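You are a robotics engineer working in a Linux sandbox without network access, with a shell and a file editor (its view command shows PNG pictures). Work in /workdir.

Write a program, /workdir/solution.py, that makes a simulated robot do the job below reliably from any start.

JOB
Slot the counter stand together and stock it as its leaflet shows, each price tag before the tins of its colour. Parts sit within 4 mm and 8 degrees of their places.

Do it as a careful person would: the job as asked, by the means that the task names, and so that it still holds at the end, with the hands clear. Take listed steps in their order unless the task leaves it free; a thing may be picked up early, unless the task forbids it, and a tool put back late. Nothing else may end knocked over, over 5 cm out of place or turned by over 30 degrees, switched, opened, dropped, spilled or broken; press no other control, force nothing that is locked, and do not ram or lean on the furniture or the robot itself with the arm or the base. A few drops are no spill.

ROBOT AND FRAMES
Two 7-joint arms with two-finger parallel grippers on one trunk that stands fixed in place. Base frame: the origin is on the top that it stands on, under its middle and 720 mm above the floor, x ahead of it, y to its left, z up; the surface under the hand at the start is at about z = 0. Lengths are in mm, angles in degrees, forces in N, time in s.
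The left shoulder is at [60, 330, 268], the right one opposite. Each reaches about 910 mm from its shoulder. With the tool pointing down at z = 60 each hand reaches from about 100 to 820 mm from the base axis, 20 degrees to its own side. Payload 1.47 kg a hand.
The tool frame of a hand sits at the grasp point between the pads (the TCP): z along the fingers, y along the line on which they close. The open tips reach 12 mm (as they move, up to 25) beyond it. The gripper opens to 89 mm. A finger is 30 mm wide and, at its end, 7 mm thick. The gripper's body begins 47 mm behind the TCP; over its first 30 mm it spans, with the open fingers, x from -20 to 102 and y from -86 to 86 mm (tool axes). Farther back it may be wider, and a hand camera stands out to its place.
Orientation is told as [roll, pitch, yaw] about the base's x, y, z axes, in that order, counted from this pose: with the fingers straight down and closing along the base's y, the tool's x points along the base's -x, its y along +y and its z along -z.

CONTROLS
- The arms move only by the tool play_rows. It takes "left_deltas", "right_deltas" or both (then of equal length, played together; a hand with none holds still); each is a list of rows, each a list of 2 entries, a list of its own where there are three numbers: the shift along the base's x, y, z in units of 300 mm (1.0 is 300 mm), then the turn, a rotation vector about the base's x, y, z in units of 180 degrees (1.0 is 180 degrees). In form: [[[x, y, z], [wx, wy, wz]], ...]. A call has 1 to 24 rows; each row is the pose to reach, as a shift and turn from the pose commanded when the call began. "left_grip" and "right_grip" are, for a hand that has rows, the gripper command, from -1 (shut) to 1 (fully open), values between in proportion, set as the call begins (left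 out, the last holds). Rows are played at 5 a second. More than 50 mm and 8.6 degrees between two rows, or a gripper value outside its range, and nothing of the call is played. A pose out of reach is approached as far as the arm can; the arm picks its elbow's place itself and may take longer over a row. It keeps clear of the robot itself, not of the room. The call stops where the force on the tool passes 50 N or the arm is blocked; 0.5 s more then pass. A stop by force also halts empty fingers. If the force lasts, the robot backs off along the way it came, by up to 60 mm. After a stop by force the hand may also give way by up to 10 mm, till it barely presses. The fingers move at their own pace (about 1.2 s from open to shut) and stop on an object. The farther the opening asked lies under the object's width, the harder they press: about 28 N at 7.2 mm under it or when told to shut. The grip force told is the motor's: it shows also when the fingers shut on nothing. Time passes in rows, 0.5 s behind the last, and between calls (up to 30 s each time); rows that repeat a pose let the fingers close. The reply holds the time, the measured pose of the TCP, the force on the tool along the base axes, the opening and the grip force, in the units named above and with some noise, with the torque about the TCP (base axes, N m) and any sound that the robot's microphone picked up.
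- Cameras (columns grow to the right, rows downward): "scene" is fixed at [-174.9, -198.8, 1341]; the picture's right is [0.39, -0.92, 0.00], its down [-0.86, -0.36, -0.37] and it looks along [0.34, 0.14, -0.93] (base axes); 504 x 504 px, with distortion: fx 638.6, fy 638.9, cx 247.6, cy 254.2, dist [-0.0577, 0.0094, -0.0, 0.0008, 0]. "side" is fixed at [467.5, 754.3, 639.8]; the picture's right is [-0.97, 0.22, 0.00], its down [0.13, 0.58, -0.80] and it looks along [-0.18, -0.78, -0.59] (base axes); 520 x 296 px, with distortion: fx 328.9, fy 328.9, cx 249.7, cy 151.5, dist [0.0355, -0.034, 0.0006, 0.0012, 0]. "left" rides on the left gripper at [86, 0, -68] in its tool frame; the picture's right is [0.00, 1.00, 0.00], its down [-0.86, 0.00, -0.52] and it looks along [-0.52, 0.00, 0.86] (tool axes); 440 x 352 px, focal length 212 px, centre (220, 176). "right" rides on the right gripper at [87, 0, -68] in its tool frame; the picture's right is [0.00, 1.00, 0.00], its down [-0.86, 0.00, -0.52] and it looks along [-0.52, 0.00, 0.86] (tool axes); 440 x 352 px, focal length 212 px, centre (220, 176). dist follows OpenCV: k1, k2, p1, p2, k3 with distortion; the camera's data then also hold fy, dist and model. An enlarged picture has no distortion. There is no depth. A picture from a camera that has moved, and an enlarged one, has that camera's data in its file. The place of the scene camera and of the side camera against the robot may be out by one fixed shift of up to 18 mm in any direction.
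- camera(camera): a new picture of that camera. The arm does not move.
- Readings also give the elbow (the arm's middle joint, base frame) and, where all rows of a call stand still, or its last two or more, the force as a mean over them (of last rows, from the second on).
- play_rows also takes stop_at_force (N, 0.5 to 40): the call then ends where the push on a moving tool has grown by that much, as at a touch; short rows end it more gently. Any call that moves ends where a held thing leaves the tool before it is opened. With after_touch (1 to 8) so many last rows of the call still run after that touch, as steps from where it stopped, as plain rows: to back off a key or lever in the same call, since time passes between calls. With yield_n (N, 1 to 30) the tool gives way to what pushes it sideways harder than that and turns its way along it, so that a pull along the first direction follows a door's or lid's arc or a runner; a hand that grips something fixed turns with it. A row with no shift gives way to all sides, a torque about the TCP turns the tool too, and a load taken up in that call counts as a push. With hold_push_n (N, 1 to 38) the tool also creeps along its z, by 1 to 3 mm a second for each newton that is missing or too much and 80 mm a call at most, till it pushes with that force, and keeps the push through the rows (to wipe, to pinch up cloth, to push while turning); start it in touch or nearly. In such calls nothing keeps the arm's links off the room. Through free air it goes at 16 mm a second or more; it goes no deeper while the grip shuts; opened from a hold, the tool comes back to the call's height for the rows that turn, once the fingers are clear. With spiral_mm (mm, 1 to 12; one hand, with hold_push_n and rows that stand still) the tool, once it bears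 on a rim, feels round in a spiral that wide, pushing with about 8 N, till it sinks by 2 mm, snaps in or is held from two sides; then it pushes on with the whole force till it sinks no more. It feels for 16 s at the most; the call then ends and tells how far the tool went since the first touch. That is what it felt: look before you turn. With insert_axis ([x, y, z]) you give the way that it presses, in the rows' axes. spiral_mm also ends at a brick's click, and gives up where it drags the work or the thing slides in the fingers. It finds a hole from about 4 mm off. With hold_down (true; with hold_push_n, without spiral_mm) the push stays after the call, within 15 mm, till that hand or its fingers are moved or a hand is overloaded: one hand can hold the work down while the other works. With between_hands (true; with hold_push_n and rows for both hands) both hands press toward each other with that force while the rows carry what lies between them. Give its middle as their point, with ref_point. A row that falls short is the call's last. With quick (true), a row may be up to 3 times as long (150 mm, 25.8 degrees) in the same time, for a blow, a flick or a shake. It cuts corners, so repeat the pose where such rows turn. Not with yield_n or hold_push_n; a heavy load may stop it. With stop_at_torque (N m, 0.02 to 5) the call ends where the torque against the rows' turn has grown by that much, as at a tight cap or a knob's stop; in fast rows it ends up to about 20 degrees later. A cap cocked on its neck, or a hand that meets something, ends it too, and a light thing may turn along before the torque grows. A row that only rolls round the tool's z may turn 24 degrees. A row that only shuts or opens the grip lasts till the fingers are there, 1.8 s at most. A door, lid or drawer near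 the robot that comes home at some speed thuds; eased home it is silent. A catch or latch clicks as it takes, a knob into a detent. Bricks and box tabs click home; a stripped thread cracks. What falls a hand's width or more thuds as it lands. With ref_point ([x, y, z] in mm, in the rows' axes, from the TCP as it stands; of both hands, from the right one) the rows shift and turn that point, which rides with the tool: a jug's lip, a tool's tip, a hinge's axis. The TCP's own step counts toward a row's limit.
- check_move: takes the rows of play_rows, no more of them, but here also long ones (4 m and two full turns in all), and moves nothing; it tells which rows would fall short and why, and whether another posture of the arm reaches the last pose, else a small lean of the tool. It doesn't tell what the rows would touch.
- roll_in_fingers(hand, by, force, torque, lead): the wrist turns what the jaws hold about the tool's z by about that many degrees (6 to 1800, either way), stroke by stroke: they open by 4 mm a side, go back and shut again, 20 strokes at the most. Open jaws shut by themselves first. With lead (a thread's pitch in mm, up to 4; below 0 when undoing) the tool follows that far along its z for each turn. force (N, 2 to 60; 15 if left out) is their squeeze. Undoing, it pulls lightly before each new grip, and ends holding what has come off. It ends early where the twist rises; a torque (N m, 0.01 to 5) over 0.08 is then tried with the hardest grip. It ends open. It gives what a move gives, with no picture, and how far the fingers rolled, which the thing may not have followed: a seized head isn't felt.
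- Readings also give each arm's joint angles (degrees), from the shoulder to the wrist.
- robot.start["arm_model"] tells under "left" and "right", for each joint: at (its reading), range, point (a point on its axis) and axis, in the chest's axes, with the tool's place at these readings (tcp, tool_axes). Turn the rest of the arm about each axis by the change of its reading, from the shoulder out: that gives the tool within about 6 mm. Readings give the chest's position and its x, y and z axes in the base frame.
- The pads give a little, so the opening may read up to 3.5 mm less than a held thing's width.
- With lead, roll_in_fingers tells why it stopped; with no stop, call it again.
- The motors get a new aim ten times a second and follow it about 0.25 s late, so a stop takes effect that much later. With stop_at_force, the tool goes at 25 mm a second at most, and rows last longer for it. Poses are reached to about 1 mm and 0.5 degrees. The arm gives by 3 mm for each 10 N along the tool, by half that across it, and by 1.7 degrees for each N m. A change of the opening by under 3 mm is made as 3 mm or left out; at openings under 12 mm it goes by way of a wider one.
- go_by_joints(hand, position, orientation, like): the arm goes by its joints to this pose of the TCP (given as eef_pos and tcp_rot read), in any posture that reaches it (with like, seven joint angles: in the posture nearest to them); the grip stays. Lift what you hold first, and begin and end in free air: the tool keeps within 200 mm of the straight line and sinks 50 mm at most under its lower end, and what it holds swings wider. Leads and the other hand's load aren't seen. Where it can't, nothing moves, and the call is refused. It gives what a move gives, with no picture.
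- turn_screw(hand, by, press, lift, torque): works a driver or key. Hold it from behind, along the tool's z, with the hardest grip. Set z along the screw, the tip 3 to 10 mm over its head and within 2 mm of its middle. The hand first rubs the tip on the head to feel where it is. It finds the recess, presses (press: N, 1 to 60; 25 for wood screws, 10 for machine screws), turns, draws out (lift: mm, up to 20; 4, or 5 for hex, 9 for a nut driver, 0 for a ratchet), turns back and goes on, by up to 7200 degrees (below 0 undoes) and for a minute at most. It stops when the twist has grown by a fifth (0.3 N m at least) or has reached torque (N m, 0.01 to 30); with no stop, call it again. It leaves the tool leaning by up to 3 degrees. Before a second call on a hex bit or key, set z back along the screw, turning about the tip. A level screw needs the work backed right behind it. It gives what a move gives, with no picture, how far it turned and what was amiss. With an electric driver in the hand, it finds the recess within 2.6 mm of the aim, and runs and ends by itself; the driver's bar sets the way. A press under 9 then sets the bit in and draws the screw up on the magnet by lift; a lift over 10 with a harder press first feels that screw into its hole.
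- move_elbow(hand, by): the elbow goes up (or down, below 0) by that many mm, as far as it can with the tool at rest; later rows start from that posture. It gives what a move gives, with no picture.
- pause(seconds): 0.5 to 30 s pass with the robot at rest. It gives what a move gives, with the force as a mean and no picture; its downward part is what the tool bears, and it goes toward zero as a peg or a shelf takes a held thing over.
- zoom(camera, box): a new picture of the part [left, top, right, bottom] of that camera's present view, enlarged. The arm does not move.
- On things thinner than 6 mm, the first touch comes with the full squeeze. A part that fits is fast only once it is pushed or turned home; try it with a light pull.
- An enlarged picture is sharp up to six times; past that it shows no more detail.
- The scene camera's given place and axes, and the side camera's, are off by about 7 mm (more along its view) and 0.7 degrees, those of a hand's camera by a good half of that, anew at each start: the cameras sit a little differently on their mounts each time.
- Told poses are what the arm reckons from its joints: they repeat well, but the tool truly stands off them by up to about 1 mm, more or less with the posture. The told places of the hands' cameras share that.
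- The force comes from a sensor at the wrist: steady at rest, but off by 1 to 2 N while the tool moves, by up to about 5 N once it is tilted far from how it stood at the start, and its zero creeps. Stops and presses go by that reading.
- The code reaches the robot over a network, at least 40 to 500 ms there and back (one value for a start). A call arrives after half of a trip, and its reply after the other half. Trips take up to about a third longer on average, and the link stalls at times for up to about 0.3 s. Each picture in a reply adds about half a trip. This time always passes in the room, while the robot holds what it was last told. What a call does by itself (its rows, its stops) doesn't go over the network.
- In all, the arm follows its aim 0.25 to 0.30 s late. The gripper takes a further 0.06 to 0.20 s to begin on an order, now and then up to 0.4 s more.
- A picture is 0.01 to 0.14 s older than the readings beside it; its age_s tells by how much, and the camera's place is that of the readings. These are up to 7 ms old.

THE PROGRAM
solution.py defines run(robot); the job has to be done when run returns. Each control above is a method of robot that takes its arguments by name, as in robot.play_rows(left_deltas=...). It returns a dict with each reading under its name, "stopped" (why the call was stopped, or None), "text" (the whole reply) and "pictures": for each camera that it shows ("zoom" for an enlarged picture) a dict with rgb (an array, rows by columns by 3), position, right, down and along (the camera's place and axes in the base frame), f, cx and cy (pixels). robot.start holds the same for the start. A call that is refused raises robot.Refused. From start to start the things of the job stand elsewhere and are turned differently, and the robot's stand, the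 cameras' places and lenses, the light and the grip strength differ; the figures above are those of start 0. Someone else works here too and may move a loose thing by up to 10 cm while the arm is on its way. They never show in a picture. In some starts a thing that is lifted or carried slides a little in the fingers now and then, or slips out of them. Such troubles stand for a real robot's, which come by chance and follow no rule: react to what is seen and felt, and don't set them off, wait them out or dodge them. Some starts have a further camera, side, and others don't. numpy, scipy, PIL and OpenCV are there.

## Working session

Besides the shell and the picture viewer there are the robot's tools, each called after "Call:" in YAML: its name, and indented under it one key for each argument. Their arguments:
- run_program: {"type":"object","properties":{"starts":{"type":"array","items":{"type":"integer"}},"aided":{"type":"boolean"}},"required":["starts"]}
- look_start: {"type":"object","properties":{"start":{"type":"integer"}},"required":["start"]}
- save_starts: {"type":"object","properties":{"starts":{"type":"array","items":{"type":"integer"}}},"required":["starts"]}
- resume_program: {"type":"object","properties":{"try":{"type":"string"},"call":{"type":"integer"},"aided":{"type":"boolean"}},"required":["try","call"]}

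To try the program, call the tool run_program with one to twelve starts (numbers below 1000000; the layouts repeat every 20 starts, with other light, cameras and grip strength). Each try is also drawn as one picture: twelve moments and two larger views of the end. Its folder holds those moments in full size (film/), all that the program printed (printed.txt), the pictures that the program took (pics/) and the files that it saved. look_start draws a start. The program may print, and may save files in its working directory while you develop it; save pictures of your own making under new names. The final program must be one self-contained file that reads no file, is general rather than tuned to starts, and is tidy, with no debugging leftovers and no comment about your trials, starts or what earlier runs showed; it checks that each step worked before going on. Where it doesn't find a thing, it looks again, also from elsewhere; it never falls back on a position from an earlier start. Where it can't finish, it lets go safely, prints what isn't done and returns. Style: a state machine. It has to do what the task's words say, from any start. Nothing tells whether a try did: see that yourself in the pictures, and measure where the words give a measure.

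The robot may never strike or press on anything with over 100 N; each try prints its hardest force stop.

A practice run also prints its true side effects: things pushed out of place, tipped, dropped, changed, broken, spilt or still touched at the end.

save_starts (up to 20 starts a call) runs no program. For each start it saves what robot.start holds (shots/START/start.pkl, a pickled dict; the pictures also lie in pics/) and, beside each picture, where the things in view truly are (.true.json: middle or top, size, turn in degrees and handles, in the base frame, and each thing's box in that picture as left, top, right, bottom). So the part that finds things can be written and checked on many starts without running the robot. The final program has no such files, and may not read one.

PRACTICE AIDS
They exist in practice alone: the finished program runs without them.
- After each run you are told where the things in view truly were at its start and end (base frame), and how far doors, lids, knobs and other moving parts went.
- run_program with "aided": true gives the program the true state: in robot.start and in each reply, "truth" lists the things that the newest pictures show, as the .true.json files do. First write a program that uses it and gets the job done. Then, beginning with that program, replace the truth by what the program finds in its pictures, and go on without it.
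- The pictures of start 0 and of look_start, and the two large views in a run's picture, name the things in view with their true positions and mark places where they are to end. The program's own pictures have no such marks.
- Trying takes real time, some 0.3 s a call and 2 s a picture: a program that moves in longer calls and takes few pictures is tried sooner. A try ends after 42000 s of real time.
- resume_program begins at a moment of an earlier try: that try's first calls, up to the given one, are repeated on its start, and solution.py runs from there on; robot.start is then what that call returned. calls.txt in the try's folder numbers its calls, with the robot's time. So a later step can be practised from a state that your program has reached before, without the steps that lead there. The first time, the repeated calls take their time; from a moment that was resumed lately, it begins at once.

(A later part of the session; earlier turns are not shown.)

```bash
cd /workdir; cat src/85_planner.py; cat src/50_arm.py
```

```text
# ----------------------------------------------------------------- planner

class Planner:
    """Chooses the next move: a part into its seat, or else whatever makes that possible."""

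    SHIFT = 108  # how far a board can be shifted along its row of the rack and still stand

    def __init__(self, cell, layout):
        self.cell, self.layout = cell, layout
        self.askew = False  # whether a tag may be gripped askew

    def others(self, part, without=()):
        return [body for body in self.cell.obstacles() if body is not part and body not in without]

    def move_to(self, part, goals, without=(), any_grip=False):
        sets = grips_for(part.shape) + (askew_grips() if self.askew and part.shape is TAG else [])
        sets = sets if any_grip else sets[:1]
        return best_move(self.cell.arms.values(), part, goals, self.others(part, without), sets)

    def free_rows(self, board):
        """Poses in the empty rows of the rack, each with a cost."""
        rows = pose_of(grid([0], span(2 * RACK_PITCH, RACK_PITCH), [RACK_TOP + board.shape.high[2]]))
        poses = self.layout.rack.pose @ paired(rows, yaws([0, 180]))
        rooms = room_for(apply(poses, board.shape.feelers), 0, self.others(board, [self.layout.rack]), 90)
        return [(pose, 0.3 * (90 - room)) for pose, room in zip(poses, rooms) if room > 20]

    def spare_goals(self, part, stances=yaws([0])):
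        """Poses on the bare table with room all round, each with a cost; for a board, in the rack."""
        if part in self.layout.boards:
            return self.free_rows(part)
        places = grid(np.arange(130, 500, 15), np.arange(-540, 540, 15), [30])
        room = np.min([room_for(places[:, None] + np.outer((-25, 10, 60), Z), 0, self.others(part), 100)]
                      + [norm((places - shoulder(hand))[:, :2]) - 140 for hand in HANDS], 0)
        costs = np.where(room > 45, 0.05 * norm(places - part.place) + 0.5 * (100 - room)
                         + 0.3 * np.maximum(250 - norm(places - self.layout.foot.place), 0), np.inf)
        goals = []
        while len(goals) < 90 * len(stances) and costs.min() < np.inf:
            place = places[costs.argmin()]
            for stance, turn in itertools.product(stances, span(180, 18)[1:]):
                pose = pose_of(place, (heading(part.pose) + turn) * Z) @ stance
                goals.append((moved(pose, -apply(pose, part.shape.corners)[:, 2].min() * Z),
                              costs.min() + 0.05 * abs(turn)))
            costs[norm(places - place) < 90] = np.inf
        return goals

    def lying_goals(self, part):
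        """Spare poses on the table from which a leaning gripper can stand a tag or tin up; at a pinch, any."""
        stances = [*pose_of(turn=np.outer((90, -90), X)), moved(levelled(part.pose), -part.place)]
        goals = [goal for goal in self.spare_goals(part, stances) if sum(apart(goal[0], part.pose)) > 45]
        tools = np.reshape([frame(pose[:3, 3] + 8 * Z, end * pose[:3, 0], -Z - pose[:3, 1:3] @ (end, 1) * (1, 1, 0))
                            for end in (-1, 1) for pose, _ in goals], (-1, 4, 4)) @ pose_of(-28 * Z)
        later = [handicaps(arm, tools, 50, 55, self.others(part)) for arm in self.cell.arms.values()]
        return [(pose, cost + min(3 * more, 250) + 300 * (abs(pose[2, 1]) < 0.5))
                for (pose, cost), more in zip(goals, np.reshape(later, (4, -1)).min(0))]

    def stand_up(self, part, without=()):
        return self.move_to(part, self.spare_goals(part), without, any_grip=True)

    def lay_better(self, part, without):
        """A move that lays a tag or tin where it can be stood up next; at a pinch, somewhere by chance."""
        start, goals, others = part.pose, self.lying_goals(part), []
        while len(others) < 12 and (move := self.move_to(part, goals, without, any_grip=True)):
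            part.pose = move.goal
            after = self.stand_up(part, without)
            part.pose = start
            if after:
                return move
            others.append(move)
            goals = [goal for goal in goals if sum(apart(goal[0], move.goal)) > 20]
        return others[CHANCE.integers(len(others))] if others else None

    def pass_on(self, board, goals, seat, without):
        """A move that passes a fallen board to the other hand, which seats it or else puts it in the rack."""
        for goals, seat in ((goals, seat), (self.free_rows(board), None)):
            move = goals and best_hand_over(self.cell.arms.values(), board, goals, self.others(board, without))
            if move:
                move.then.seat, move.cost = seat, move.cost + 200
                return move
        return None

    def advance(self, part, seat, without=()):
        """A move into the seat, or one that brings a part that lies about to where it can be taken better."""
        goals = [(self.layout.foot.pose @ pose, cost) for pose, cost in seat.poses(part.shape)]
        move = self.move_to(part, goals, without)
        if move:
            move.seat = seat
        elif not self.layout.stands_ready(part):
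            move = self.stand_up(part, without) or (
                self.pass_on(part, goals, seat, without) if part in self.layout.boards
                else self.lay_better(part, without))
        return move

    def put_aside(self, move):
        """The move changed, so that it sets the part in hand down in a spare place; at a pinch, lying."""
        part, grip, axis = move.part, inv(move.arm.hold), move.part.pose[:3, 2]
        for stance in (np.eye(4), moved(aimed(part.pose, axis, axis * [1, 1, 0]), -part.place)):
            goals = self.spare_goals(part, [stance])
            costs = [cost + handicaps(move.arm, (goal @ grip)[None], move.width + move.play, 70, self.others(part))[0]
                     for goal, cost in goals]
            if min(costs, default=np.inf) < np.inf:
                return replace(move, goal=goals[np.argmin(costs)][0], grip=grip, seat=None, shifts=False, then=None)
        return None

    def clear_way(self, part, seat):
        """A move that takes away a neighbour which leaves the gripper no room at the part."""
        loose = [other for other in self.layout.parts
                 if other is not part and other.base is None and other.pose is not None]
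        near = sorted((other.distance(part.corners, 90).min(), index) for index, other in enumerate(loose))
        blockers = [loose[index] for distance, index in near if distance < 90]
        if not self.advance(part, seat, blockers):
            return None
        for other in blockers[::-1]:
            fewer = [blocker for blocker in blockers if blocker is not other]
            if fewer and self.advance(part, seat, fewer):
                blockers = fewer
        moves = (self.shift(blocker, part, seat) if blocker in self.layout.boards and self.layout.stands_ready(blocker)
                 else self.stand_up(blocker) for blocker in blockers)
        return next(filter(None, moves), None)

    def shift(self, board, part, seat):
        """The move along its row of the rack by which a board best makes room for a part."""
        start, rack, options = board.pose, self.layout.rack.pose, []
        for end in (-self.SHIFT, self.SHIFT):
            goal = moved(start, (end - apply(inv(rack), board.place)[0]) * rack[:3, 0])
            others = [body for body in self.cell.known() if body not in (board, self.layout.rack)]
            if room_for(apply(goal, board.shape.feelers)[None], 0, others)[0] > 20:
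                move = self.move_to(board, [(goal, 0)])
                board.pose = goal
                after = self.advance(part, seat)
                board.pose = start
                if move and after:
                    move.cost, move.shifts = move.cost + after.cost, True
                    options.append(move)
        return min(options, key=lambda move: move.cost, default=None)

    def drag(self, board):
        """A move that draws a fallen board straight to where a hand has room to take it by its edges."""
        bodies, arms, sets = self.others(board), self.cell.arms.values(), grips_for(board.shape)[2:]
        steps = apply(yaws(np.arange(0, 360, 15)), np.outer(np.arange(0, 200, 10), X)).reshape(-1, 3)
        rooms = room_for(apply(moved(board.pose, steps + 2 * Z), 0.88 * board.shape.feelers), 0, bodies).reshape(24, -1)
        free = np.minimum.accumulate(rooms > min(rooms[0, 0] - 1, 0), axis=1).ravel()
        steps = steps[free & (norm(steps) > 15) & (board.place[0] + steps[:, 0] > self.layout.AREA[0, 0])]
        if not sets or not len(steps) or abs(board.pose[2, 1]) < 0.75:
            return None
        ends = moved(levelled(board.pose), steps + (board.shape.high[1] - board.place[2]) * Z)
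        later = 0.2 * norm(steps) + np.min([handicaps(arm, ends @ grip, grips.gap + 4, 70, bodies)
                                            for arm in arms for grips in sets for grip in grips.poses], 0)
        spots = apply(board.pose, np.outer(span(0.6, 0.2), board.shape.high * X) - 25 * Z * (board.shape is SIDE))
        tools = paired(pose_of(spots + (tip_reach(0) + 16) * Z), yaws(np.arange(0, 360, 20))) @ DOWN
        for step, arm in itertools.product(steps[np.argsort(later)[:min((later < np.inf).sum(), 20)]], arms):
            costs = norm(tools[:, :2, 3] - board.place[:2]) + sum(
                handicaps(arm, moved(tools, share * step), 0, 70, bodies) for share in (0, 0.5, 1))
            if costs.min() < np.inf:
                grip = inv(board.pose) @ tools[costs.argmin()]
                return Move(costs.min(), board, moved(board.pose, step), arm, grip, 0, 0, drags=True)
        return None

    def next_move(self, seat):
        """The best move towards filling the seat; at a pinch, the fingers may brush a neighbour or grip askew."""
        parts = self.layout.loose(seat.name)
        for margin, askew in [(1, False), (-0.8, False)] + [(1, True)] * (parts[0].shape is TAG):
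            self.cell.margin, self.askew = margin, askew
            moves = filter(None, (self.advance(part, seat) for part in parts))
            move = (min(moves, key=lambda move: move.cost, default=None)
                    or next(filter(None, (self.clear_way(part, seat) or self.drag(part) for part in parts)), None))
            if move:
                return move
        raise Setback(f"there is no way to take the {seat.name}")


# -------------------------------------------------------------------- arms

class Setback(Exception):
    """A step did not work; the state machine looks again and tries anew."""


class Unseen(Setback):
    """Something could not be brought into view."""


def ball_gaps(middles, radii, others, other_radii):
    """Least gap, for each set of balls in middles (n, k, 3), to the other balls."""
    squares = ((middles**2).sum(-1)[..., None] + (others**2).sum(-1)[..., None, :]
               - 2 * middles @ np.swapaxes(others, -1, -2))
    return (np.sqrt(np.maximum(squares, 0)) - radii[:, None] - other_radii).min((-1, -2))


def room_for(middles, radii, bodies, within=40):
    """Least gap, up to `within`, from each set of balls (n, k, 3) to the bodies."""
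    room = np.full(len(middles), float(within))
    reach = within + np.max(radii)
    low, high = middles.min(1) - reach, middles.max(1) + reach
    for body in bodies:
        corners = body.corners
        near = ((low < corners.max(0)) & (high > corners.min(0))).all(-1) & (room > -5)
        if near.any():
            room[near] = np.minimum(room[near], (body.distance(middles[near], reach) - radii).min(-1))
    return room


def hand_room(tools, gap, bodies, within=40):
    """Least gap from the gripper, at each tool pose, to the bodies and the table."""
    middles, radii = gripper_balls(round(gap))
    middles = apply(tools, middles)
    return np.minimum(room_for(middles, radii, bodies, within), (middles[..., 2] - radii).min(-1))


def hand_balls(tools, gap):
    """A few large balls round the gripper."""
    balls = np.array([(0, 14, 0, 26), (0, -14, 0, 26), (0, 36, -48, 28), (0, -36, -48, 28),
                      (0, 0, -105, 54), (88, 0, -80, 24)], float)
    balls[:, 1] += np.sign(balls[:, 1]) * max(gap - 50, 0) * 0.6
    return apply(tools, balls[:, :3]), balls[:, 3]


def cheapest_way(costs, free, most_ways=150):
    """The stops from 0 to 1 on the cheapest way whose legs are all free, or None."""
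    free = lru_cache(maxsize=None)(free)
    for _ in range(most_ways):
        before, way = dijkstra(costs, indices=0, return_predecessors=True)[1], [1]
        while way[0] > 0:
            way.insert(0, before[way[0]])
        if way[0] < 0:
            break
        legs = list(zip(way[:-1], way[1:]))
        blocked = next((leg for leg in legs[-1:] + legs if not free(*leg)), None)
        if blocked is None:
            return way
        costs[blocked] = np.inf
    return None


class Balls:
    """An arm's links as they stand in a camera's way."""

    def __init__(self, middles, radii):
        self.middles, self.radii = middles, radii

    def hides(self, eye, points, grown):
        rays, middles = unit(points - eye), self.middles - eye
        nearest = np.clip(rays @ middles.T, 0, norm(points - eye)[:, None])[..., None] * rays[:, None]
        return (norm(nearest - middles) < self.radii + grown).any(-1)


class Arm:
    """One arm: its readings, its clearance in the model, and its moves."""

    TRAVEL_ROOM, LEAST_ROOM = 25, 12
    CLEAR_X = 295  # up to here a hand is short of the tall things ahead of it
    SAG = 15  # more room under a load, which may slide down in the fingers
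    SCATTER = (18, 12, 0, 14, 20, 20, 35)  # of each joint, in the search for a way
    CARRIAGES = ((-45, 105, 120), (-38, 120, 98), (-12, 92, 100))  # lean, bend and nod to swing round with
    RESTS = ([(swing, -45, 0, 105, 0, 120) for swing in (-35, 0)]
             + [(swing, -15, 0, 70, 0, 125) for swing in (-10, -35, -65, -95, -125)])

    def __init__(self, cell, hand):
        self.cell, self.hand = cell, hand
        self.load, self.hold = None, None  # the part in the fingers and its pose in the tool frame
        self.sore_spots = []  # tool poses at which something went wrong
        self.target = self.tool  # the pose last commanded, from which rows count
        self.trail = []  # the postures by which the arm last came

    def reading(self, name):
        return np.array(self.cell.readings[f"{self.hand}_{name}"], float)

    @property
    def other(self):
        return next(arm for arm in self.cell.arms.values() if arm is not self)

    @property
    def tool(self):
        turn = Rotation.from_euler("xyz", self.reading("tcp_rot"), degrees=True)
        return pose_of(self.reading("eef_pos"), turn.as_rotvec(degrees=True)) @ DOWN

    @property
    def joints(self):
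        return self.reading("joint angles")

    @property
    def gap(self):
        return float(np.clip(self.reading("finger_gap"), 0, FULL_GAP))

    @property
    def force(self):
        return self.reading("ft_force")

    def screens(self, camera):
        """The parts of this arm that may hide something from that camera."""
        shapes = [fingers(round(self.gap)), HOUSING] + [CAMERA_CASE] * (camera != self.hand)
        return [Balls(*arm_balls(self.hand, self.joints))] + [Body("hand", shape, pose=self.tool) for shape in shapes]

    # clearance

    def balls(self, joints):
        """Balls round the whole arm, from its column to its load."""
        tools = link_poses(self.hand, joints)[-1]
        sets = [arm_balls(self.hand, joints), hand_balls(tools, self.gap)]
        if self.load is not None:
            spots = grid(*(span(half - 14, 30) if half > 25 else [0] for half in self.load.shape.high))
            sets.append((apply(tools @ self.hold, spots), np.full(len(spots), 22)))
        middles, radii = zip(*sets)
        return np.concatenate(middles, -2), np.concatenate(radii)

    def elbow_room(self, joints, other_joints, count=None):
        """Least gap, in each posture, to the other arm in the given one, or to so many of its first balls."""
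        middles, radii = self.other.balls(other_joints)
        return ball_gaps(*self.balls(joints), middles[:count], radii[:count]) - SELF_MARGIN

    def link_room(self, joints, bodies):
        """Least gap, in each posture, from the links to the bodies and the table, and from the hand to its column."""
        middles, radii = self.balls(joints)
        column, links = len(LINK_BALLS[0] + LINK_BALLS[1]), sum(map(len, LINK_BALLS.values()))
        return np.min([room_for(middles[:, column:links], radii[column:links], bodies),
                       (middles[:, column:links, 2] - radii[column:links]).min(-1),
                       ball_gaps(middles[:, links:], radii[links:], middles[:, :column], radii[:column])], 0)

    def rooms(self, joints, alone=False, sag=0):
        """Least gaps, in each posture: to the other arm, which gives way if `alone`, and to things and zones.

        With `sag`, also those of a load that hangs so much lower.
        """
        tools = link_poses(self.hand, joints)[-1]
        rooms = [self.elbow_room(joints, self.other.joints, len(LINK_BALLS[0]) if alone else None)]
        for bodies in (self.cell.standing(), self.cell.zones()):
            rooms += [self.link_room(joints, bodies), hand_room(tools, self.gap, bodies)]
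            if self.load is not None:
                points = apply(tools @ self.hold, self.load.shape.feelers[::2])
                rooms[-1] = np.min([rooms[-1], room_for(points, 0, bodies), points[..., 2].min(-1)], 0)
                if sag:
                    rooms.append(room_for(points - sag * Z, 0, bodies))
        return np.array(rooms)

    # routes

    def stretch(self, start, end):
        """Postures, some 20 mm or 4 degrees of the tool apart, on the straight way in joint space."""
        tools = link_poses(self.hand, np.linspace(start, end, 11))[-1]
        shift, turn = apart(tools[:-1], tools[1:])
        return np.linspace(start, end, int(np.maximum(shift / 20, turn / 4).sum()) + 3)

    def stops_between(self, ends, scattered):
        """Postures through which a way between the two end postures may lead."""
        stops = [*ends, *self.trail]
        for joints in ends:
            raised = posture(self.hand, moved(link_poses(self.hand, joints)[-1], np.outer((50, 110, 180, 260), Z)))
            stops += [stop for stop in raised if np.abs(stop - joints).max() < 70]
        for swing, roll in (*ends[:, ::6], *grid([42], np.linspace(*ends[:, 6], 3))):
            stops += [(swing, lean, 0, bend, 0, nod, roll) for lean, bend, nod in self.CARRIAGES]
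        more = CHANCE.choice(stops, scattered) + CHANCE.normal(0, self.SCATTER, (scattered, 7))
        return np.vstack([stops[2:], more[in_range(more)]])

    def low_stops(self, ends):
        """Postures scattered round the straight way between the two, with the hand low."""
        stops = np.linspace(*ends, 3000) + CHANCE.normal(0, self.SCATTER, (3000, 7)) * (0.5, 1, 1, 1, 0.5, 1, 1)
        heights = link_poses(self.hand, stops)[-1][:, 2, 3]
        stops = stops[in_range(stops) & (heights > 130) & (heights < 350)]
        return stops[thinned(len(stops), 400)]

    def leg_costs(self, stops, scattered, low):
        """What it costs to go from each posture to each other; the first two are the ends.

        Among scattered postures, short legs are the surer. A low way rises from its ends before it goes across.
        """
        turns = np.abs((stops[:, None] - stops) * [1.6, 1.4, 1, 1.4, 1, 1, 1])
        costs = turns.max(-1) + 0.2 * turns.sum(-1) + 15 + (0.004 * scattered + 0.015 * low) * turns.max(-1) ** 2
        places, heights = np.split(link_poses(self.hand, stops)[-1][:, :3, 3], [2], axis=1)
        if not low:
            return costs + 0.3 * heights.T * (self.load is not None)
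        across = norm(places[:, None] - places) * (np.arange(len(stops)) < 2)
        return costs * (np.maximum(heights, heights.T) / 200) ** 2 + 4 * (across + across.T)

    def find_way(self, ends, alone, wanted, scattered=0, low=False):
        """Postures that lead from one end to the other with the wanted room all round, or None."""
        end_tools, end_rooms = link_poses(self.hand, ends)[-1], self.rooms(ends, alone, low * self.SAG)[..., None]

        def roomy(joints):
            """Whether each posture has the wanted room, or near an end about as much as there is."""
            shift, turn = (values.reshape(2, -1) for values in apart(
                np.repeat(end_tools, len(joints), 0), np.tile(link_poses(self.hand, joints)[-1], (2, 1, 1))))
            need = np.minimum(0.7 * end_rooms, end_rooms - 2)
            need = need + 0.003 * (wanted - np.minimum(need, 0)) * (shift + 2 * turn)
            return (self.rooms(joints, alone, low * self.SAG) >= np.minimum(need.min(1), wanted)).all(0)

        def free(first, second):
            joints = self.stretch(stops[first], stops[second])
            return all(roomy(joints[start::3]).all() for start in (1, 2, 0))

        stops = np.vstack([self.stops_between(ends, scattered), *(self.low_stops(ends) if low else ())])
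        stops = np.vstack([ends, stops[roomy(stops)]])
        way = cheapest_way(self.leg_costs(stops, scattered > 0, low), free)
        return stops[way] if way else None

    def route(self, goal, alone=False):
        """A way from here to the goal posture, or None; a load is kept low if it can be, so that it can't fall far."""
        tries = [(self.TRAVEL_ROOM, 0), (self.TRAVEL_ROOM, 60), (self.LEAST_ROOM, 0), (self.LEAST_ROOM, 90)]
        if self.load is not None:
            tries.insert(0, (self.TRAVEL_ROOM, 0, True))
        ways = (self.find_way(np.array([self.joints, goal]), alone, *how) for how in tries)
        return next((way for way in ways if way is not None), None)

    # moves by the joints

    def arrived(self, tool, reply, slack=8):
        self.target = self.tool if reply["stopped"] else tool
        return not reply["stopped"] and apart(self.tool, tool)[0] < slack

    def follow(self, way):
        if way is None:
            raise Setback(f"the {self.hand} arm has no free way")
        self.trail = way
        for start, end in zip(way[:-1], way[1:]):
            for joints in strides(start, end):
                tool = link_poses(self.hand, joints)[-1]
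                turn = Rotation.from_matrix((tool @ DOWN)[:3, :3]).as_euler("xyz", degrees=True)
                reply = self.cell.call("go_by_joints", hand=self.hand, position=tool[:3, 3].tolist(),
                                       orientation=turn.tolist(), like=joints.tolist())
                if not self.arrived(tool, reply) or np.abs(self.joints - joints).max() > 40:
                    raise Setback(f"the {self.hand} arm did not keep to its way")

    def travel(self, goal, *later):
        """Go through free air to a posture; the other arm makes way, also for the later ones."""
        needed = np.array([goal, *later])
        if np.isnan(needed).any():
            raise Setback(f"a pose is out of the {self.hand} arm's reach")
        way = self.route(goal) if self.elbow_room(needed, self.other.joints).min() > self.TRAVEL_ROOM else None
        if way is None:
            way = self.route(goal, alone=True)
            if way is not None:
                self.other.make_way(np.vstack([needed, *map(self.stretch, way[:-1], way[1:])]))
                way = self.route(goal)
        self.follow(way)

    def rests(self):
        """Drawn-in postures beside the work, with the wrist's roll as it is."""
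        return np.array([(*rest, np.clip(self.joints[6], -140, 140)) for rest in self.RESTS])

    def make_way(self, postures):
        """Go to a rest that leaves room for these postures of the other arm."""
        rests = sorted(self.rests(), key=lambda rest: -min(self.other.elbow_room(postures, rest).min(), 60))
        if np.abs(rests[0] - self.joints).max() > 5:
            self.follow(next((way for way in map(self.route, rests) if way is not None), None))

    def park(self):
        self.make_way(self.other.joints[None])

    def draw_in(self):
        """Back the hand out from under any rim, then bring it up to its column through the space the arm fills."""
        too_far = self.tool[0, 3] - self.CLEAR_X
        if too_far > 0:
            self.feel_to(moved(self.target, too_far * (0.15 * Y - X)), 10, force=10)
        out = self.tool[:3, 3] - shoulder(self.hand)
        swing = SENSE[self.hand] * np.degrees(np.arctan2(out[1], out[0]))
        self.follow(np.array([self.joints, [swing, *self.rests()[0, 1:]]]))

    # moves of the tool

    def play(self, tools, gap=None, **options):
        """Go through the tool poses, a row each; True if the move was stopped."""
        if gap is not None:
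            options[f"{self.hand}_grip"] = float(np.clip(2 * gap / FULL_GAP - 1, -1, 1))
        for first in range(0, len(tools), 22):
            some, here = tools[first:first + 22], self.target
            rows = np.stack([(some - here)[:, :3, 3] / 300, turn_of(some @ inv(here)) / 180], 1)
            reply = self.cell.call("play_rows", **{f"{self.hand}_deltas": rows.tolist()}, **options)
            if not self.arrived(some[-1], reply, 8 + 0.5 * options.get("stop_at_force", 0)):
                return True
        return False

    def glide(self, tool, step=30, **options):
        """Go straight to the tool pose, `step` mm a row; True if the move was stopped."""
        here = self.target
        shift, turn = tool[:3, 3] - here[:3, 3], turn_of(inv(here) @ tool)
        count = int(max(norm(shift) / step, norm(turn) / min(7.5, step))) + 1
        parts = np.arange(1, count + 1)[:, None] / count
        return self.play(moved(here @ pose_of(turn=parts * turn), parts * shift), **options)

    def feel_to(self, tool, step=5, force=6):
        """Go straight to the tool pose, slowly; something in the way is a setback."""
        if self.glide(tool, step, stop_at_force=force):
            raise Setback(f"the {self.hand} hand met something")

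    def set_gap(self, gap):
        if abs(gap - self.gap) > 1:
            self.play(self.target[None], gap)

    def rise(self):
        """Lift the hand straight out of any tight place."""
        tools = moved(self.tool, np.outer(np.arange(0, 260, 20), way_up(self.tool)))
        joints = posture(self.hand, tools)
        joints[0] = self.joints
        tools, joints = tools[~np.isnan(joints[:, 0])], joints[~np.isnan(joints[:, 0])]
        free = np.minimum(self.rooms(joints, alone=True).min(0), self.TRAVEL_ROOM).argmax()
        if free:
            with suppress(Setback):
                self.glide(tools[free], 10)
```

```bash
cd /workdir; cat src/90_job.py
```

```text
# ----------------------------------------------------------- state machine

class State(Enum):
    """Each state is the name of its method in Job."""
    DRAW_IN = "draw_in"
    CALIBRATE = "calibrate"
    CHART = "chart"
    CHOOSE = "choose"
    REACH = "reach"
    GRASP = "grasp"
    SHIFT = "shift"
    DRAG = "drag"
    CARRY = "carry"
    HAND_OVER = "hand_over"
    AIM = "aim"
    LOWER = "lower"
    PRESS = "press"
    EASE_OFF = "ease_off"
    SET_DOWN = "set_down"
    LOOK_AGAIN = "look_again"
    RELEASE = "release"
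    CHECK = "check"
    INSPECT = "inspect"
    RECOVER = "recover"
    GIVE_UP = "give_up"
    DONE = None


class Job:
    """The state machine. Each state does one step, checks it, and returns the next state."""

    GOOD_FIT, TRUE_FIT = (3.2, 6.5), (2.4, 1.5)  # by how far a part may be shifted and turned in its seat
    MOST_MISSES, MOST_TRIES, MOST_SEARCHES, MOST_SETBACKS = 12, 12, 4, 40  # in a move, at a seat, for a part, in all
    FIRST_LIFT, HEAVY = RIB_TOP - RACK_TOP + 6, 3  # just out of a groove; more newtons than any part weighs
    NUDGES = 1.5 * np.array([0 * X, 0 * X, X, -X, Y, -Y])  # added to the aim, after so many misses

    def __init__(self, robot):
        self.cell = Cell(robot)
        self.layout = self.planner = None
        self.seats, self.move = [], None
        self.spot = None  # the tool pose at which the hand is to work next
        self.resume, self.setbacks, self.misses = State.DRAW_IN, 0, 0

    def run(self, state=State.DRAW_IN):
        while state is not State.DONE and self.setbacks <= self.MOST_SETBACKS:
            try:
                state = getattr(self, state.value)()
            except (Setback, ValueError) as setback:  # a fit fails where the views show too little
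                print(f"Setback: {setback}.")
                self.setbacks, self.cell.whim = self.setbacks + 1, min(self.cell.whim + 12, 48)
                state = State.RECOVER if self.setbacks < self.MOST_SETBACKS else State.GIVE_UP

    # getting to know the place

    def draw_in(self):
        for arm in self.cell.arms.values():
            arm.draw_in()
        self.resume = State.CALIBRATE
        return self.resume

    def calibrate(self):
        """Find the stand's foot, and by it how the cameras sit."""
        self.cell.forget()
        self.layout = Layout(self.cell)
        self.planner = Planner(self.cell, self.layout)
        self.layout.take_overview()
        self.layout.find_anywhere(self.layout.foot, np.arange(0, 360, 7.5))
        self.layout.calibrate()
        return State.CHART

    def chart(self):
        """Read the leaflet, and find the parts and what stands round them."""
        self.layout.find_surroundings()
        self.layout.find_boards()
        self.layout.find_goods()
        self.seats = seats_for(self.layout.flavours)
        self.resume, self.cell.whim, self.layout.overview = State.INSPECT, 0, []
        return State.CHOOSE

    # one part

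    def choose(self):
        """Plan a move for the first seat that is still empty."""
        seat = next((seat for seat in self.seats if seat.part is None), None)
        if seat is None:
            return State.INSPECT
        seat.tries += 1
        if seat.tries > self.MOST_TRIES or self.layout.vain_searches(seat.name) >= self.MOST_SEARCHES:
            return State.GIVE_UP
        self.layout.update(seat.name)
        self.move, self.misses = self.planner.next_move(seat), 0
        return State.REACH

    def hover(self, pose, grip):
        """Bring the hand over the place where it holds the part in that pose."""
        arm, part, tool = self.move.arm, self.move.part, pose @ grip
        self.spot = tool
        height = clear_height(part.shape, pose, [body for body in self.cell.obstacles() if body is not part])
        arm.travel(*posture(arm.hand, moved(tool, np.outer((height, height / 2, 0), way_up(tool)))))

    def second_look(self, pose, towards):
        """A station of the other hand's camera, or else of the scene's, to see the part at about that pose."""
        arm = self.move.arm
        busy = posture(arm.hand, moved(pose @ self.move.grip, np.outer((0, 70, 140), Z)))
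        try:
            return self.cell.look(edge_points(self.move.part), towards, [arm.other],
                                  np.vstack([arm.joints, busy[~np.isnan(busy[:, 0])]]))
        except Unseen:
            return self.cell.station("scene")

    def confirm(self):
        """Measure the loose part under the hand; False if it isn't there."""
        cell, part = self.cell, self.move.part
        views = cell.shoot(cell.station(self.move.arm.hand), part.corners, 1)
        if share_in_sight(views, part, cell.known()) < 0.15:
            views += cell.shoot(self.second_look(part.pose, SLANTS), part.corners, 1)
        return self.layout.confirm(views, part, resting_play(part))

    def reach(self):
        """Bring the hand over the part, and see that nothing has been moved meanwhile."""
        move, planned = self.move, self.move.part.pose
        move.arm.set_gap(move.width + move.play)
        self.hover(planned, move.grip)
        if not self.layout.audit(self.cell.shoot(self.cell.station(move.arm.hand))):
            return State.CHOOSE
        if not self.confirm() or np.greater(apart(planned, move.part.pose), (6, 20)).any():
            return State.CHOOSE
        return State.DRAG if move.drags else State.GRASP

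    @staticmethod
    def close_on(move, pose):
        """Bring the fingers round the part, which has that pose, and shut them."""
        arm, tool = move.arm, pose @ move.grip
        arm.glide(moved(tool, 45 * way_up(tool)), 15)
        arm.feel_to(tool, 4)
        arm.set_gap(0)
        if not -3.5 < arm.gap - move.width < 3:
            arm.set_gap(max(arm.gap, move.width) + move.play)
            raise Setback(f"the fingers missed the {move.part.name}")
        arm.other.load = None
        arm.load, arm.hold = move.part, inv(move.grip)

    @staticmethod
    def let_go(move):
        arm = move.arm
        arm.load = None
        arm.set_gap(move.width + move.play)
        arm.glide(moved(arm.target, 45 * way_up(arm.target)), 8)

    def check_hold(self):
        arm = self.move.arm
        if arm.gap < max(self.move.width / 2, self.move.width - 6):
            self.layout.lose(arm.load)
            arm.load = self.spot = None
            raise Setback(f"the {self.move.part.name} slipped out of the fingers")

    def nudge(self):
        return self.NUDGES[self.misses % len(self.NUDGES)]

    def height(self):
        """How high the part is over its goal."""
        return self.move.part.place[2] - self.move.goal[2, 3]

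    def offset(self):
        """How far the part is beside its goal."""
        return norm((self.move.part.pose - self.move.goal)[:2, 3])

    def engaged(self):
        """Whether the part is so far in its seat that pulling it out could take others along."""
        move = self.move
        return bool(move.seat and self.height() < 0.55 * move.seat.lead and self.offset() < 7
                    and apart(move.part.pose, move.goal)[1] < 12)

    def cramped(self):
        """Whether the hand, as it now holds the part, would have no room at the goal."""
        arm = self.move.arm
        return hand_room((self.move.goal @ inv(arm.hold))[None], arm.gap, self.cell.obstacles())[0] < -1

    def grasp(self):
        """Take the part and lift it clear, unless it only has to be set right in its seat."""
        move, arm, source = self.move, self.move.arm, self.layout.squared(self.move.part, self.move.grip)
        self.close_on(move, source)
        if self.engaged():
            return State.AIM
        tool, idle, racked = arm.target, arm.force[2], self.layout.in_rack(move.part)
        arm.feel_to(moved(tool, self.FIRST_LIFT * Z), force=15)
        self.check_hold()
        if racked and idle - arm.force[2] > self.HEAVY:
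            arm.glide(tool, 3, stop_at_force=8)
            self.let_go(move)
            raise Setback(f"the rack hangs on the {move.part.name}")
        if move.shifts:
            return State.SHIFT
        arm.glide(moved(tool, clear_height(move.part.shape, source, self.cell.obstacles()) * Z), 15)
        return State.CARRY

    def shift(self):
        """Move a board along its row of the rack, just over the groove, at whose end its slots would catch."""
        move, arm = self.move, self.move.arm
        start = arm.target @ arm.hold
        step = start[:3, 0] * (start[:3, 0] @ (move.goal - start)[:3, 3])
        move.goal = moved(start, step - self.FIRST_LIFT * Z)
        arm.feel_to(moved(arm.target, step), force=4)
        return State.SET_DOWN

    def drag(self):
        """Press the fingertips on a fallen board and draw it along; then it has to be looked for anew."""
        move, arm, part = self.move, self.move.arm, self.move.part
        arm.feel_to(part.pose @ move.grip)
        if not arm.glide(moved(arm.target, -22 * Z), 2, stop_at_force=4):
            raise Setback(f"the fingers missed the {part.name}")
        arm.glide(moved(arm.target, (move.goal - part.pose)[:3, 3] * [1, 1, 0]), 4, hold_push_n=6)
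        arm.glide(moved(arm.target, 45 * Z), 10)
        part.pose, self.spot = move.goal, None
        self.layout.lose(part)
        return State.CHOOSE

    def carry(self):
        """Take the part to over its goal, and feel that it is still in the fingers."""
        move = self.move
        self.check_hold()
        self.hover(move.goal, inv(move.arm.hold))
        self.check_hold()
        if move.then or move.seat:
            return State.HAND_OVER if move.then else State.AIM
        return State.LOOK_AGAIN if move.part.shape is TIN and not self.misses else State.SET_DOWN

    def measure_hold(self, station, reach):
        """Learn from the station and the hand's own camera how the part sits in the fingers; False if it's unseen."""
        cell, arm, part = self.cell, self.move.arm, self.move.part
        views = cell.shoot(station, part.corners, 1) + cell.shoot(cell.station(arm.hand), part.corners, 1)
        self.check_hold()
        return self.layout.find_in_fingers(views, arm, reach)

    def hand_over(self):
        """Hold the part out, measure it, and take it with the other hand."""
        cell, part, give, take = self.cell, self.move.part, self.move, self.move.then
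        give.arm.glide(give.goal @ inv(give.arm.hold), 15)
        take.arm.set_gap(take.width + 2 * take.play)
        tool = part.pose @ take.grip
        start = posture(take.arm.hand, moved(tool, [PASSING_WAY * way_up(tool)]))[0]
        take.arm.follow(None if np.isnan(start[0]) else take.arm.route(start))
        if not self.measure_hold(cell.station(take.arm.hand), 12):
            raise Setback(f"the {part.name} is not seen in the fingers")
        self.close_on(take, part.pose)
        self.move, self.misses = take, 0
        self.let_go(give)
        give.arm.park()
        return State.CARRY

    def watch(self):
        """Views of the seat and the part, from the working hand and from the other one."""
        move, arm, cell = self.move, self.move.arm, self.cell
        corners = apply(move.goal, move.part.shape.corners)
        points = np.vstack([corners, corners + (move.seat.lead + 6) * Z, move.goal[:3, 3] + grid(*[(-40, 40)] * 3)])
        views, ways = cell.shoot(cell.station(arm.hand), points, 1), move.seat.watched_from(self.layout.foot)
        for towards in [ways] if share_in_sight(views, move.part, cell.known()) > 0.1 else [ways[:1], ways[-1:]]:
            views += cell.shoot(self.second_look(move.goal, towards), points, 1)
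        return self.layout.anchored(views)

    def aim(self):
        """Come down to just over the seat, and measure how the part hangs against it."""
        move, arm, part, foot = self.move, self.move.arm, self.move.part, self.layout.foot
        in_foot, before = inv(foot.pose) @ move.goal, foot.pose
        if self.height() > move.seat.lead + 8:
            self.layout.follow_foot(self.cell.shoot(self.cell.station(arm.hand)))
            move.goal = foot.pose @ in_foot
            if apart(before, foot.pose)[0] > 8:
                return State.CARRY
            if arm.glide(moved(move.goal @ inv(arm.hold), (move.seat.lead + 6) * Z), 5, stop_at_force=5):
                self.misses += 1
                arm.glide(moved(arm.tool, 8 * Z))
        self.check_hold()
        merit = self.layout.gauge_load(self.watch(), arm, in_doubt=self.misses > 0)
        move.goal = foot.pose @ in_foot
        self.check_hold()
        if merit < 0.8 * self.layout.SURE:
            raise Setback(f"the {part.name} is not seen in the fingers")
        arm.hold = inv(arm.tool) @ part.pose
        if self.cramped():
            raise Setback(f"the {part.name} has slid too far in the fingers")
        return State.LOWER

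    def lower(self):
        """Lead the part into its seat with a light touch; if it hangs far beside that, it is raised first."""
        move, arm = self.move, self.move.arm
        if self.offset() > 7:
            lowest = move.part.corners[:, 2].min() - apply(move.goal, move.part.shape.corners)[:, 2].min()
            arm.glide(moved(arm.target, max(move.seat.lead + 4 - lowest, 0) * Z), 5)
        weight, force = arm.force[2], min(8 + 2 * self.misses, 18)
        for offset in move.seat.way_from(self.height()):
            tool = moved(move.goal @ inv(arm.hold), self.layout.foot.pose[:3, :3] @ (offset + self.nudge()))
            if arm.glide(tool, 2, stop_at_force=force) or arm.force[2] > weight + force:
                return State.EASE_OFF
        return State.PRESS

    def press(self):
        """Press the part down until it bears, and tell by the depth whether it is home."""
        move, arm = self.move, self.move.arm
        weight = arm.force[2]
        for force in move.seat.pushes:
            stopped = arm.glide(moved(move.goal @ inv(arm.hold), -(5 + 0.45 * force) * Z), 2, stop_at_force=force)
            self.check_hold()
            if self.height() < 1.5:
                break
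        if self.height() > (4 if move.part.shape is TIN else 2.5) or not (stopped or arm.force[2] > weight + 3):
            return State.EASE_OFF
        if arm.force[2] > weight + 2:
            arm.glide(moved(arm.tool, 0.5 * Z))
        return State.RELEASE

    def ease_off(self):
        """Draw back a little from what is in the part's way, to measure again."""
        self.check_hold()
        self.misses += 1
        if self.misses >= len(self.NUDGES):
            raise Setback(f"the {self.move.part.name} did not go home")
        self.move.arm.glide(moved(self.move.arm.tool, 8 * Z))
        return State.AIM

    def set_down(self):
        """Let the part down in a spare place until it bears; at the last try, however high or low that is."""
        move, arm, last = self.move, self.move.arm, self.misses >= self.MOST_MISSES
        tool, weight = move.goal @ pose_of(self.nudge()) @ inv(arm.hold), arm.force[2]
        bears = (arm.glide(moved(tool, self.FIRST_LIFT * Z), 4, stop_at_force=5)
                 or arm.glide(moved(tool, -(tool[2, 3] if last else 8) * Z), 2, stop_at_force=4)
                 or arm.force[2] > weight + 2)
        self.check_hold()
        if last or bears and self.height() <= (13 if move.part in self.layout.boards else 22):
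            return State.RELEASE
        return State.LOOK_AGAIN

    def look_again(self):
        """Measure a part that may have slid in the fingers; if it sits badly or keeps missing, it is put aside."""
        move, arm, pose = self.move, self.move.arm, self.move.part.pose
        self.misses += 1
        arm.rise()
        self.measure_hold(self.second_look(move.goal, [1.1 * Z + side * pose[:3, 1] for side in (-1, 1)]), 32)
        if self.misses > 2 or self.cramped() or apart(inv(move.grip), arm.hold)[1] > 25:
            arm.sore_spots.append(self.spot)
            self.move = self.planner.put_aside(move) or move
        return State.CARRY

    def release(self):
        self.let_go(self.move)
        return State.CHECK

    def check(self):
        """See how the part has come to rest; where it did not go home, the stand may be to blame."""
        move, arm, part = self.move, self.move.arm, self.move.part
        if move.seat is None:
            part.pose = move.goal
            self.confirm()
        elif not self.shows(self.watch(), part, move.seat):
            self.layout.lose(part)
        elif self.accept(part, move.seat):
            self.cell.whim = 0
        self.spot = None
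        arm.rise()
        return State.INSPECT if self.misses > 2 else State.CHOOSE

    def shows(self, views, part, seat):
        """Measure a part that rests in or by its seat; False if the views don't show it."""
        layout = self.layout
        return layout.gauge(views, part, resting_play(part), seat.snags(part, layout.foot)) > layout.SURE

    def sits(self, part, seat):
        """Whether the part is in the seat; the sides have to stand true until the header is on."""
        pose = inv(self.layout.foot.pose @ seat.pose) @ part.pose
        # Slots, rings and floors leave little play, so what seems to go against them is partly an error of sight.
        shift = norm(pose[:3, 3] * (1 if part.shape is TAG else 0.7, 0.7, 1 if pose[2, 3] > 0 else 0.5))
        turn = max(angle(pose[:3, 2], Z), 0 if part.shape is TIN else angle(np.abs(pose[:3, 0]), X))
        strict = part.shape is SIDE and len(self.layout.built()) <= 3
        return np.less((shift, turn), self.TRUE_FIT if strict else self.GOOD_FIT).all()

    def accept(self, part, seat):
        """Count the part as built in if it sits, and else as loose."""
        seat.part = part if self.sits(part, seat) else None
        part.rest_on(seat.part and self.layout.foot)
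        return seat.part is part

    # the end, and trouble

    def inspect(self):
        """Look over all that is in or by its seat, twice if in doubt; what doesn't sit is done again."""
        layout = self.layout
        doubts = [(part, seat) for seat in self.seats for part in self.cell.known()
                  if part.name == seat.name and apart(layout.foot.pose @ seat.pose, part.pose)[0] < 15]
        for last in (False, True):
            views = layout.look_at_stand(0.5 * last) if doubts or not last else []
            for part, seat in list(doubts):
                start = part.pose
                if not self.shows(views, part, seat):
                    part.pose = start
                    if last:
                        layout.lose(part)
                        seat.part = None
                elif self.accept(part, seat):
                    doubts.remove((part, seat))
        if not all(seat.part for seat in self.seats):
            return State.CHOOSE
        for arm in self.cell.arms.values():
            arm.park()
        print("The stand is built and stocked.")
        return State.DONE

    def recover(self):
        """Get the hands clear; then go on with the part in hand, or else take stock."""
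        move = self.move
        holds = move and move.arm.load
        if holds:
            self.check_hold()
            if self.engaged():
                return State.RELEASE
        for arm in self.cell.arms.values():
            arm.rise()
        if holds:
            return State.LOOK_AGAIN
        if self.spot is not None:
            move.arm.sore_spots.append(self.spot)
            self.spot = None
            if move.part.pose is not None:
                self.layout.lose(move.part)
        return self.resume

    def give_up(self):
        """Set down what is held, clear the hands and tell what is left to do."""
        if self.move and self.move.arm.load:
            arm, aside = self.move.arm, not self.engaged() and self.planner.put_aside(self.move)
            with suppress(Setback):
                if aside:
                    self.hover(aside.goal, aside.grip)
            with suppress(Setback):
                arm.glide(moved(arm.tool, -arm.load.corners[:, 2].min() * Z), 3, stop_at_force=4)
                self.let_go(self.move)
        for arm in self.cell.arms.values():
            with suppress(Setback):
                arm.rise()
                arm.park()
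        left = [seat.name for seat in self.seats if seat.part is None] if self.seats else ["the whole stand"]
        print("Not done:", ", ".join(left) or "the last look over the stand")
        return State.DONE


def run(robot):
    Job(robot).run()
```

Call:
run_program:
  starts: [500,515,518]

```text
start 500: the program ran to its end; ended at 1920 s after 1284 calls; force stops 0; side effects: none; picture: runs/078_start500/film.png
truly, at the start (base frame, mm): stand foot middle [317.0, -1.0, 27.0], turned -88.0 degrees; sloping side board middle [318.0, 286.0, 65.0], turned -89.0 degrees; sloping side board middle [362.0, 287.0, 65.0], turned -89.0 degrees; low front board middle [230.0, 285.0, 28.0], turned -89.0 degrees; middle board middle [274.0, 286.0, 32.0], turned -89.0 degrees; header board middle [406.0, 288.0, 86.0], turned -89.0 degrees; strawberry price tag middle [216.0, -348.0, 26.0], turned -91.0 degrees; strawberry wafer tin middle [284.0, -273.0, 52.0], turned -91.0 degrees; strawberry wafer tin middle [358.0, -350.0, 52.0], turned -91.0 degrees; pandan price tag middle [218.0, -196.0, 26.0], turned -91.0 degrees; pandan wafer tin middle [283.0, -349.0, 52.0], turned -91.0 degrees; pandan wafer tin middle [360.0, -198.0, 52.0], turned -91.0 degrees; vanilla price tag middle [217.0, -272.0, 26.0], turned -91.0 degrees; vanilla wafer tin middle [285.0, -197.0, 52.0], turned -91.0 degrees; vanilla wafer tin middle [359.0, -274.0, 52.0], turned -91.0 degrees; strawberry wafer multipack middle [501.0, -406.0, 257.0], turned 87.0 degrees
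truly, at the end (base frame, mm): stand foot middle [317.0, -1.0, 27.0], turned -88.0 degrees; sloping side board middle [313.0, 103.0, 69.0], turned 2.0 degrees; sloping side board middle [321.0, -106.0, 69.0], turned 2.0 degrees; low front board middle [251.0, -4.0, 48.0], turned -88.0 degrees; middle board middle [317.0, -2.0, 74.0], turned -88.0 degrees; header board middle [383.0, 1.0, 138.0], turned -88.0 degrees; strawberry price tag middle [249.0, 58.0, 60.0], turned -88.0 degrees; strawberry wafer tin middle [348.0, 62.0, 93.0], turned -108.0 degrees; strawberry wafer tin middle [281.0, 59.0, 60.0], turned -71.0 degrees; pandan price tag middle [251.0, -3.0, 60.0], turned -88.0 degrees; pandan wafer tin middle [350.0, -1.0, 93.0], turned -88.0 degrees; pandan wafer tin middle [284.0, -2.0, 60.0], turned -88.0 degrees; vanilla price tag middle [254.0, -66.0, 60.0], turned -88.0 degrees; vanilla wafer tin middle [353.0, -63.0, 93.0], turned -88.0 degrees; vanilla wafer tin middle [287.0, -65.0, 60.0], turned -89.0 degrees; left full carton flap middle [234.0, -705.0, 402.0], turned to 243.0 degrees (shut 0.0, open 190.0)
truly, parts that move: left full carton flap turns from 0 (shut) to 190 (open) degrees: 243 at the start, 243 to 243 on the way, 243 at the end; cardboard liner flap turns from 0 (shut) to 93 (open) degrees: 93 at the start, 93 to 93 on the way, 93 at the end
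The stand is built and stocked.

start 515: the program ran to its end; ended at 2344 s after 1650 calls; force stops 0; side effects: none; picture: runs/078_start515/film.png
truly, at the start (base frame, mm): stand foot middle [281.0, 3.0, 27.0], turned 174.0 degrees; sloping side board middle [315.0, 290.0, 65.0], turned -90.0 degrees; sloping side board middle [359.0, 290.0, 65.0], turned -90.0 degrees; low front board middle [227.0, 290.0, 28.0], turned -90.0 degrees; middle board middle [271.0, 290.0, 32.0], turned -90.0 degrees; header board middle [403.0, 290.0, 86.0], turned -90.0 degrees; strawberry price tag middle [220.0, -356.0, 26.0], turned -90.0 degrees; strawberry wafer tin middle [274.0, -273.0, 52.0], turned 51.0 degrees; strawberry wafer tin middle [362.0, -356.0, 52.0], turned -90.0 degrees; pandan price tag middle [220.0, -204.0, 26.0], turned -90.0 degrees; pandan wafer tin middle [287.0, -356.0, 52.0], turned -90.0 degrees; pandan wafer tin middle [362.0, -204.0, 52.0], turned -90.0 degrees; vanilla price tag middle [220.0, -280.0, 26.0], turned -90.0 degrees; vanilla wafer tin middle [287.0, -204.0, 52.0], turned -90.0 degrees; vanilla wafer tin middle [362.0, -280.0, 52.0], turned -90.0 degrees; strawberry wafer multipack middle [501.0, -406.0, 257.0], turned 87.0 degrees
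truly, at the end (base frame, mm): stand foot middle [281.0, 3.0, 27.0], turned 174.0 degrees; sloping side board middle [384.0, -9.0, 69.0], turned -96.0 degrees; sloping side board middle [176.0, 15.0, 69.0], turned -97.0 degrees; low front board middle [288.0, 68.0, 48.0], turned 173.0 degrees; middle board middle [280.0, 3.0, 74.0], turned 174.0 degrees; header board middle [272.0, -63.0, 138.0], turned 173.0 degrees; strawberry price tag middle [349.0, 61.0, 60.0], turned 174.0 degrees; strawberry wafer tin middle [339.0, -38.0, 93.0], turned -9.0 degrees; strawberry wafer tin middle [347.0, 28.0, 60.0], turned -169.0 degrees; pandan price tag middle [289.0, 68.0, 60.0], turned 173.0 degrees; pandan wafer tin middle [285.0, 35.0, 60.0], turned -169.0 degrees; pandan wafer tin middle [277.0, -30.0, 93.0], turned 173.0 degrees; vanilla price tag middle [228.0, 75.0, 60.0], turned 173.0 degrees; vanilla wafer tin middle [216.0, -23.0, 93.0], turned 173.0 degrees; vanilla wafer tin middle [223.0, 42.0, 60.0], turned 174.0 degrees; left full carton flap middle [234.0, -705.0, 402.0], turned to 243.0 degrees (shut 0.0, open 190.0)
truly, parts that move: left full carton flap turns from 0 (shut) to 190 (open) degrees: 243 at the start, 243 to 243 on the way, 243 at the end; cardboard liner flap turns from 0 (shut) to 93 (open) degrees: 93 at the start, 93 to 93 on the way, 93 at the end
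Setback: the vanilla tag has slid too far in the fingers.
Setback: the vanilla tag has slid too far in the fingers.
Setback: the vanilla tag has slid too far in the fingers.
Setback: the vanilla tag has slid too far in the fingers.
Setback: the vanilla tag has slid too far in the fingers.
Setback: the vanilla tag has slid too far in the fingers.
Setback: the vanilla tag has slid too far in the fingers.
Setback: the vanilla tag has slid too far in the fingers.
Setback: the vanilla tag has slid too far in the fingers.
Setback: the vanilla tag has slid too far in the fingers.
The stand is built and stocked.

start 518: the program ran to its end; ended at 1901 s after 1234 calls; force stops 0; side effects: none; picture: runs/078_start518/film.png
truly, at the start (base frame, mm): stand foot middle [286.0, -29.0, 27.0], turned -1.0 degrees; sloping side board middle [318.0, 297.0, 65.0], turned -96.0 degrees; sloping side board middle [362.0, 292.0, 65.0], turned -96.0 degrees; low front board middle [230.0, 306.0, 28.0], turned -96.0 degrees; middle board middle [274.0, 301.0, 32.0], turned -96.0 degrees; header board middle [405.0, 288.0, 86.0], turned -96.0 degrees; strawberry price tag middle [220.0, -356.0, 26.0], turned -90.0 degrees; strawberry wafer tin middle [287.0, -280.0, 52.0], turned -90.0 degrees; strawberry wafer tin middle [362.0, -356.0, 52.0], turned -90.0 degrees; pandan price tag middle [211.0, -176.0, 22.0], turned 83.0 degrees; pandan wafer tin middle [278.0, -368.0, 52.0], turned -69.0 degrees; pandan wafer tin middle [362.0, -204.0, 52.0], turned -90.0 degrees; vanilla price tag middle [220.0, -280.0, 26.0], turned -90.0 degrees; vanilla wafer tin middle [287.0, -204.0, 52.0], turned -90.0 degrees; vanilla wafer tin middle [362.0, -280.0, 52.0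], turned -90.0 degrees; strawberry wafer multipack middle [501.0, -406.0, 257.0], turned 87.0 degrees
truly, at the end (base frame, mm): stand foot middle [286.0, -29.0, 27.0], turned -1.0 degrees; sloping side board middle [182.0, -28.0, 69.0], turned 89.0 degrees; sloping side board middle [392.0, -30.0, 69.0], turned 89.0 degrees; low front board middle [286.0, -95.0, 48.0], turned -1.0 degrees; middle board middle [287.0, -29.0, 74.0], turned -1.0 degrees; header board middle [288.0, 37.0, 138.0], turned 0.0 degrees; strawberry price tag middle [225.0, -95.0, 60.0], turned -1.0 degrees; strawberry wafer tin middle [226.0, 4.0, 93.0], turned -26.0 degrees; strawberry wafer tin middle [225.0, -62.0, 60.0], turned 34.0 degrees; pandan price tag middle [285.0, -95.0, 60.0], turned -2.0 degrees; pandan wafer tin middle [287.0, -63.0, 60.0], turned 2.0 degrees; pandan wafer tin middle [288.0, 4.0, 93.0], turned -1.0 degrees; vanilla price tag middle [347.0, -96.0, 60.0], turned -1.0 degrees; vanilla wafer tin middle [349.0, 3.0, 93.0], turned -1.0 degrees; vanilla wafer tin middle [348.0, -64.0, 60.0], turned -1.0 degrees; left full carton flap middle [234.0, -705.0, 402.0], turned to 243.0 degrees (shut 0.0, open 190.0)
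truly, parts that move: left full carton flap turns from 0 (shut) to 190 (open) degrees: 243 at the start, 243 to 243 on the way, 243 at the end; cardboard liner flap turns from 0 (shut) to 93 (open) degrees: 93 at the start, 93 to 93 on the way, 93 at the end
The stand is built and stocked.
```

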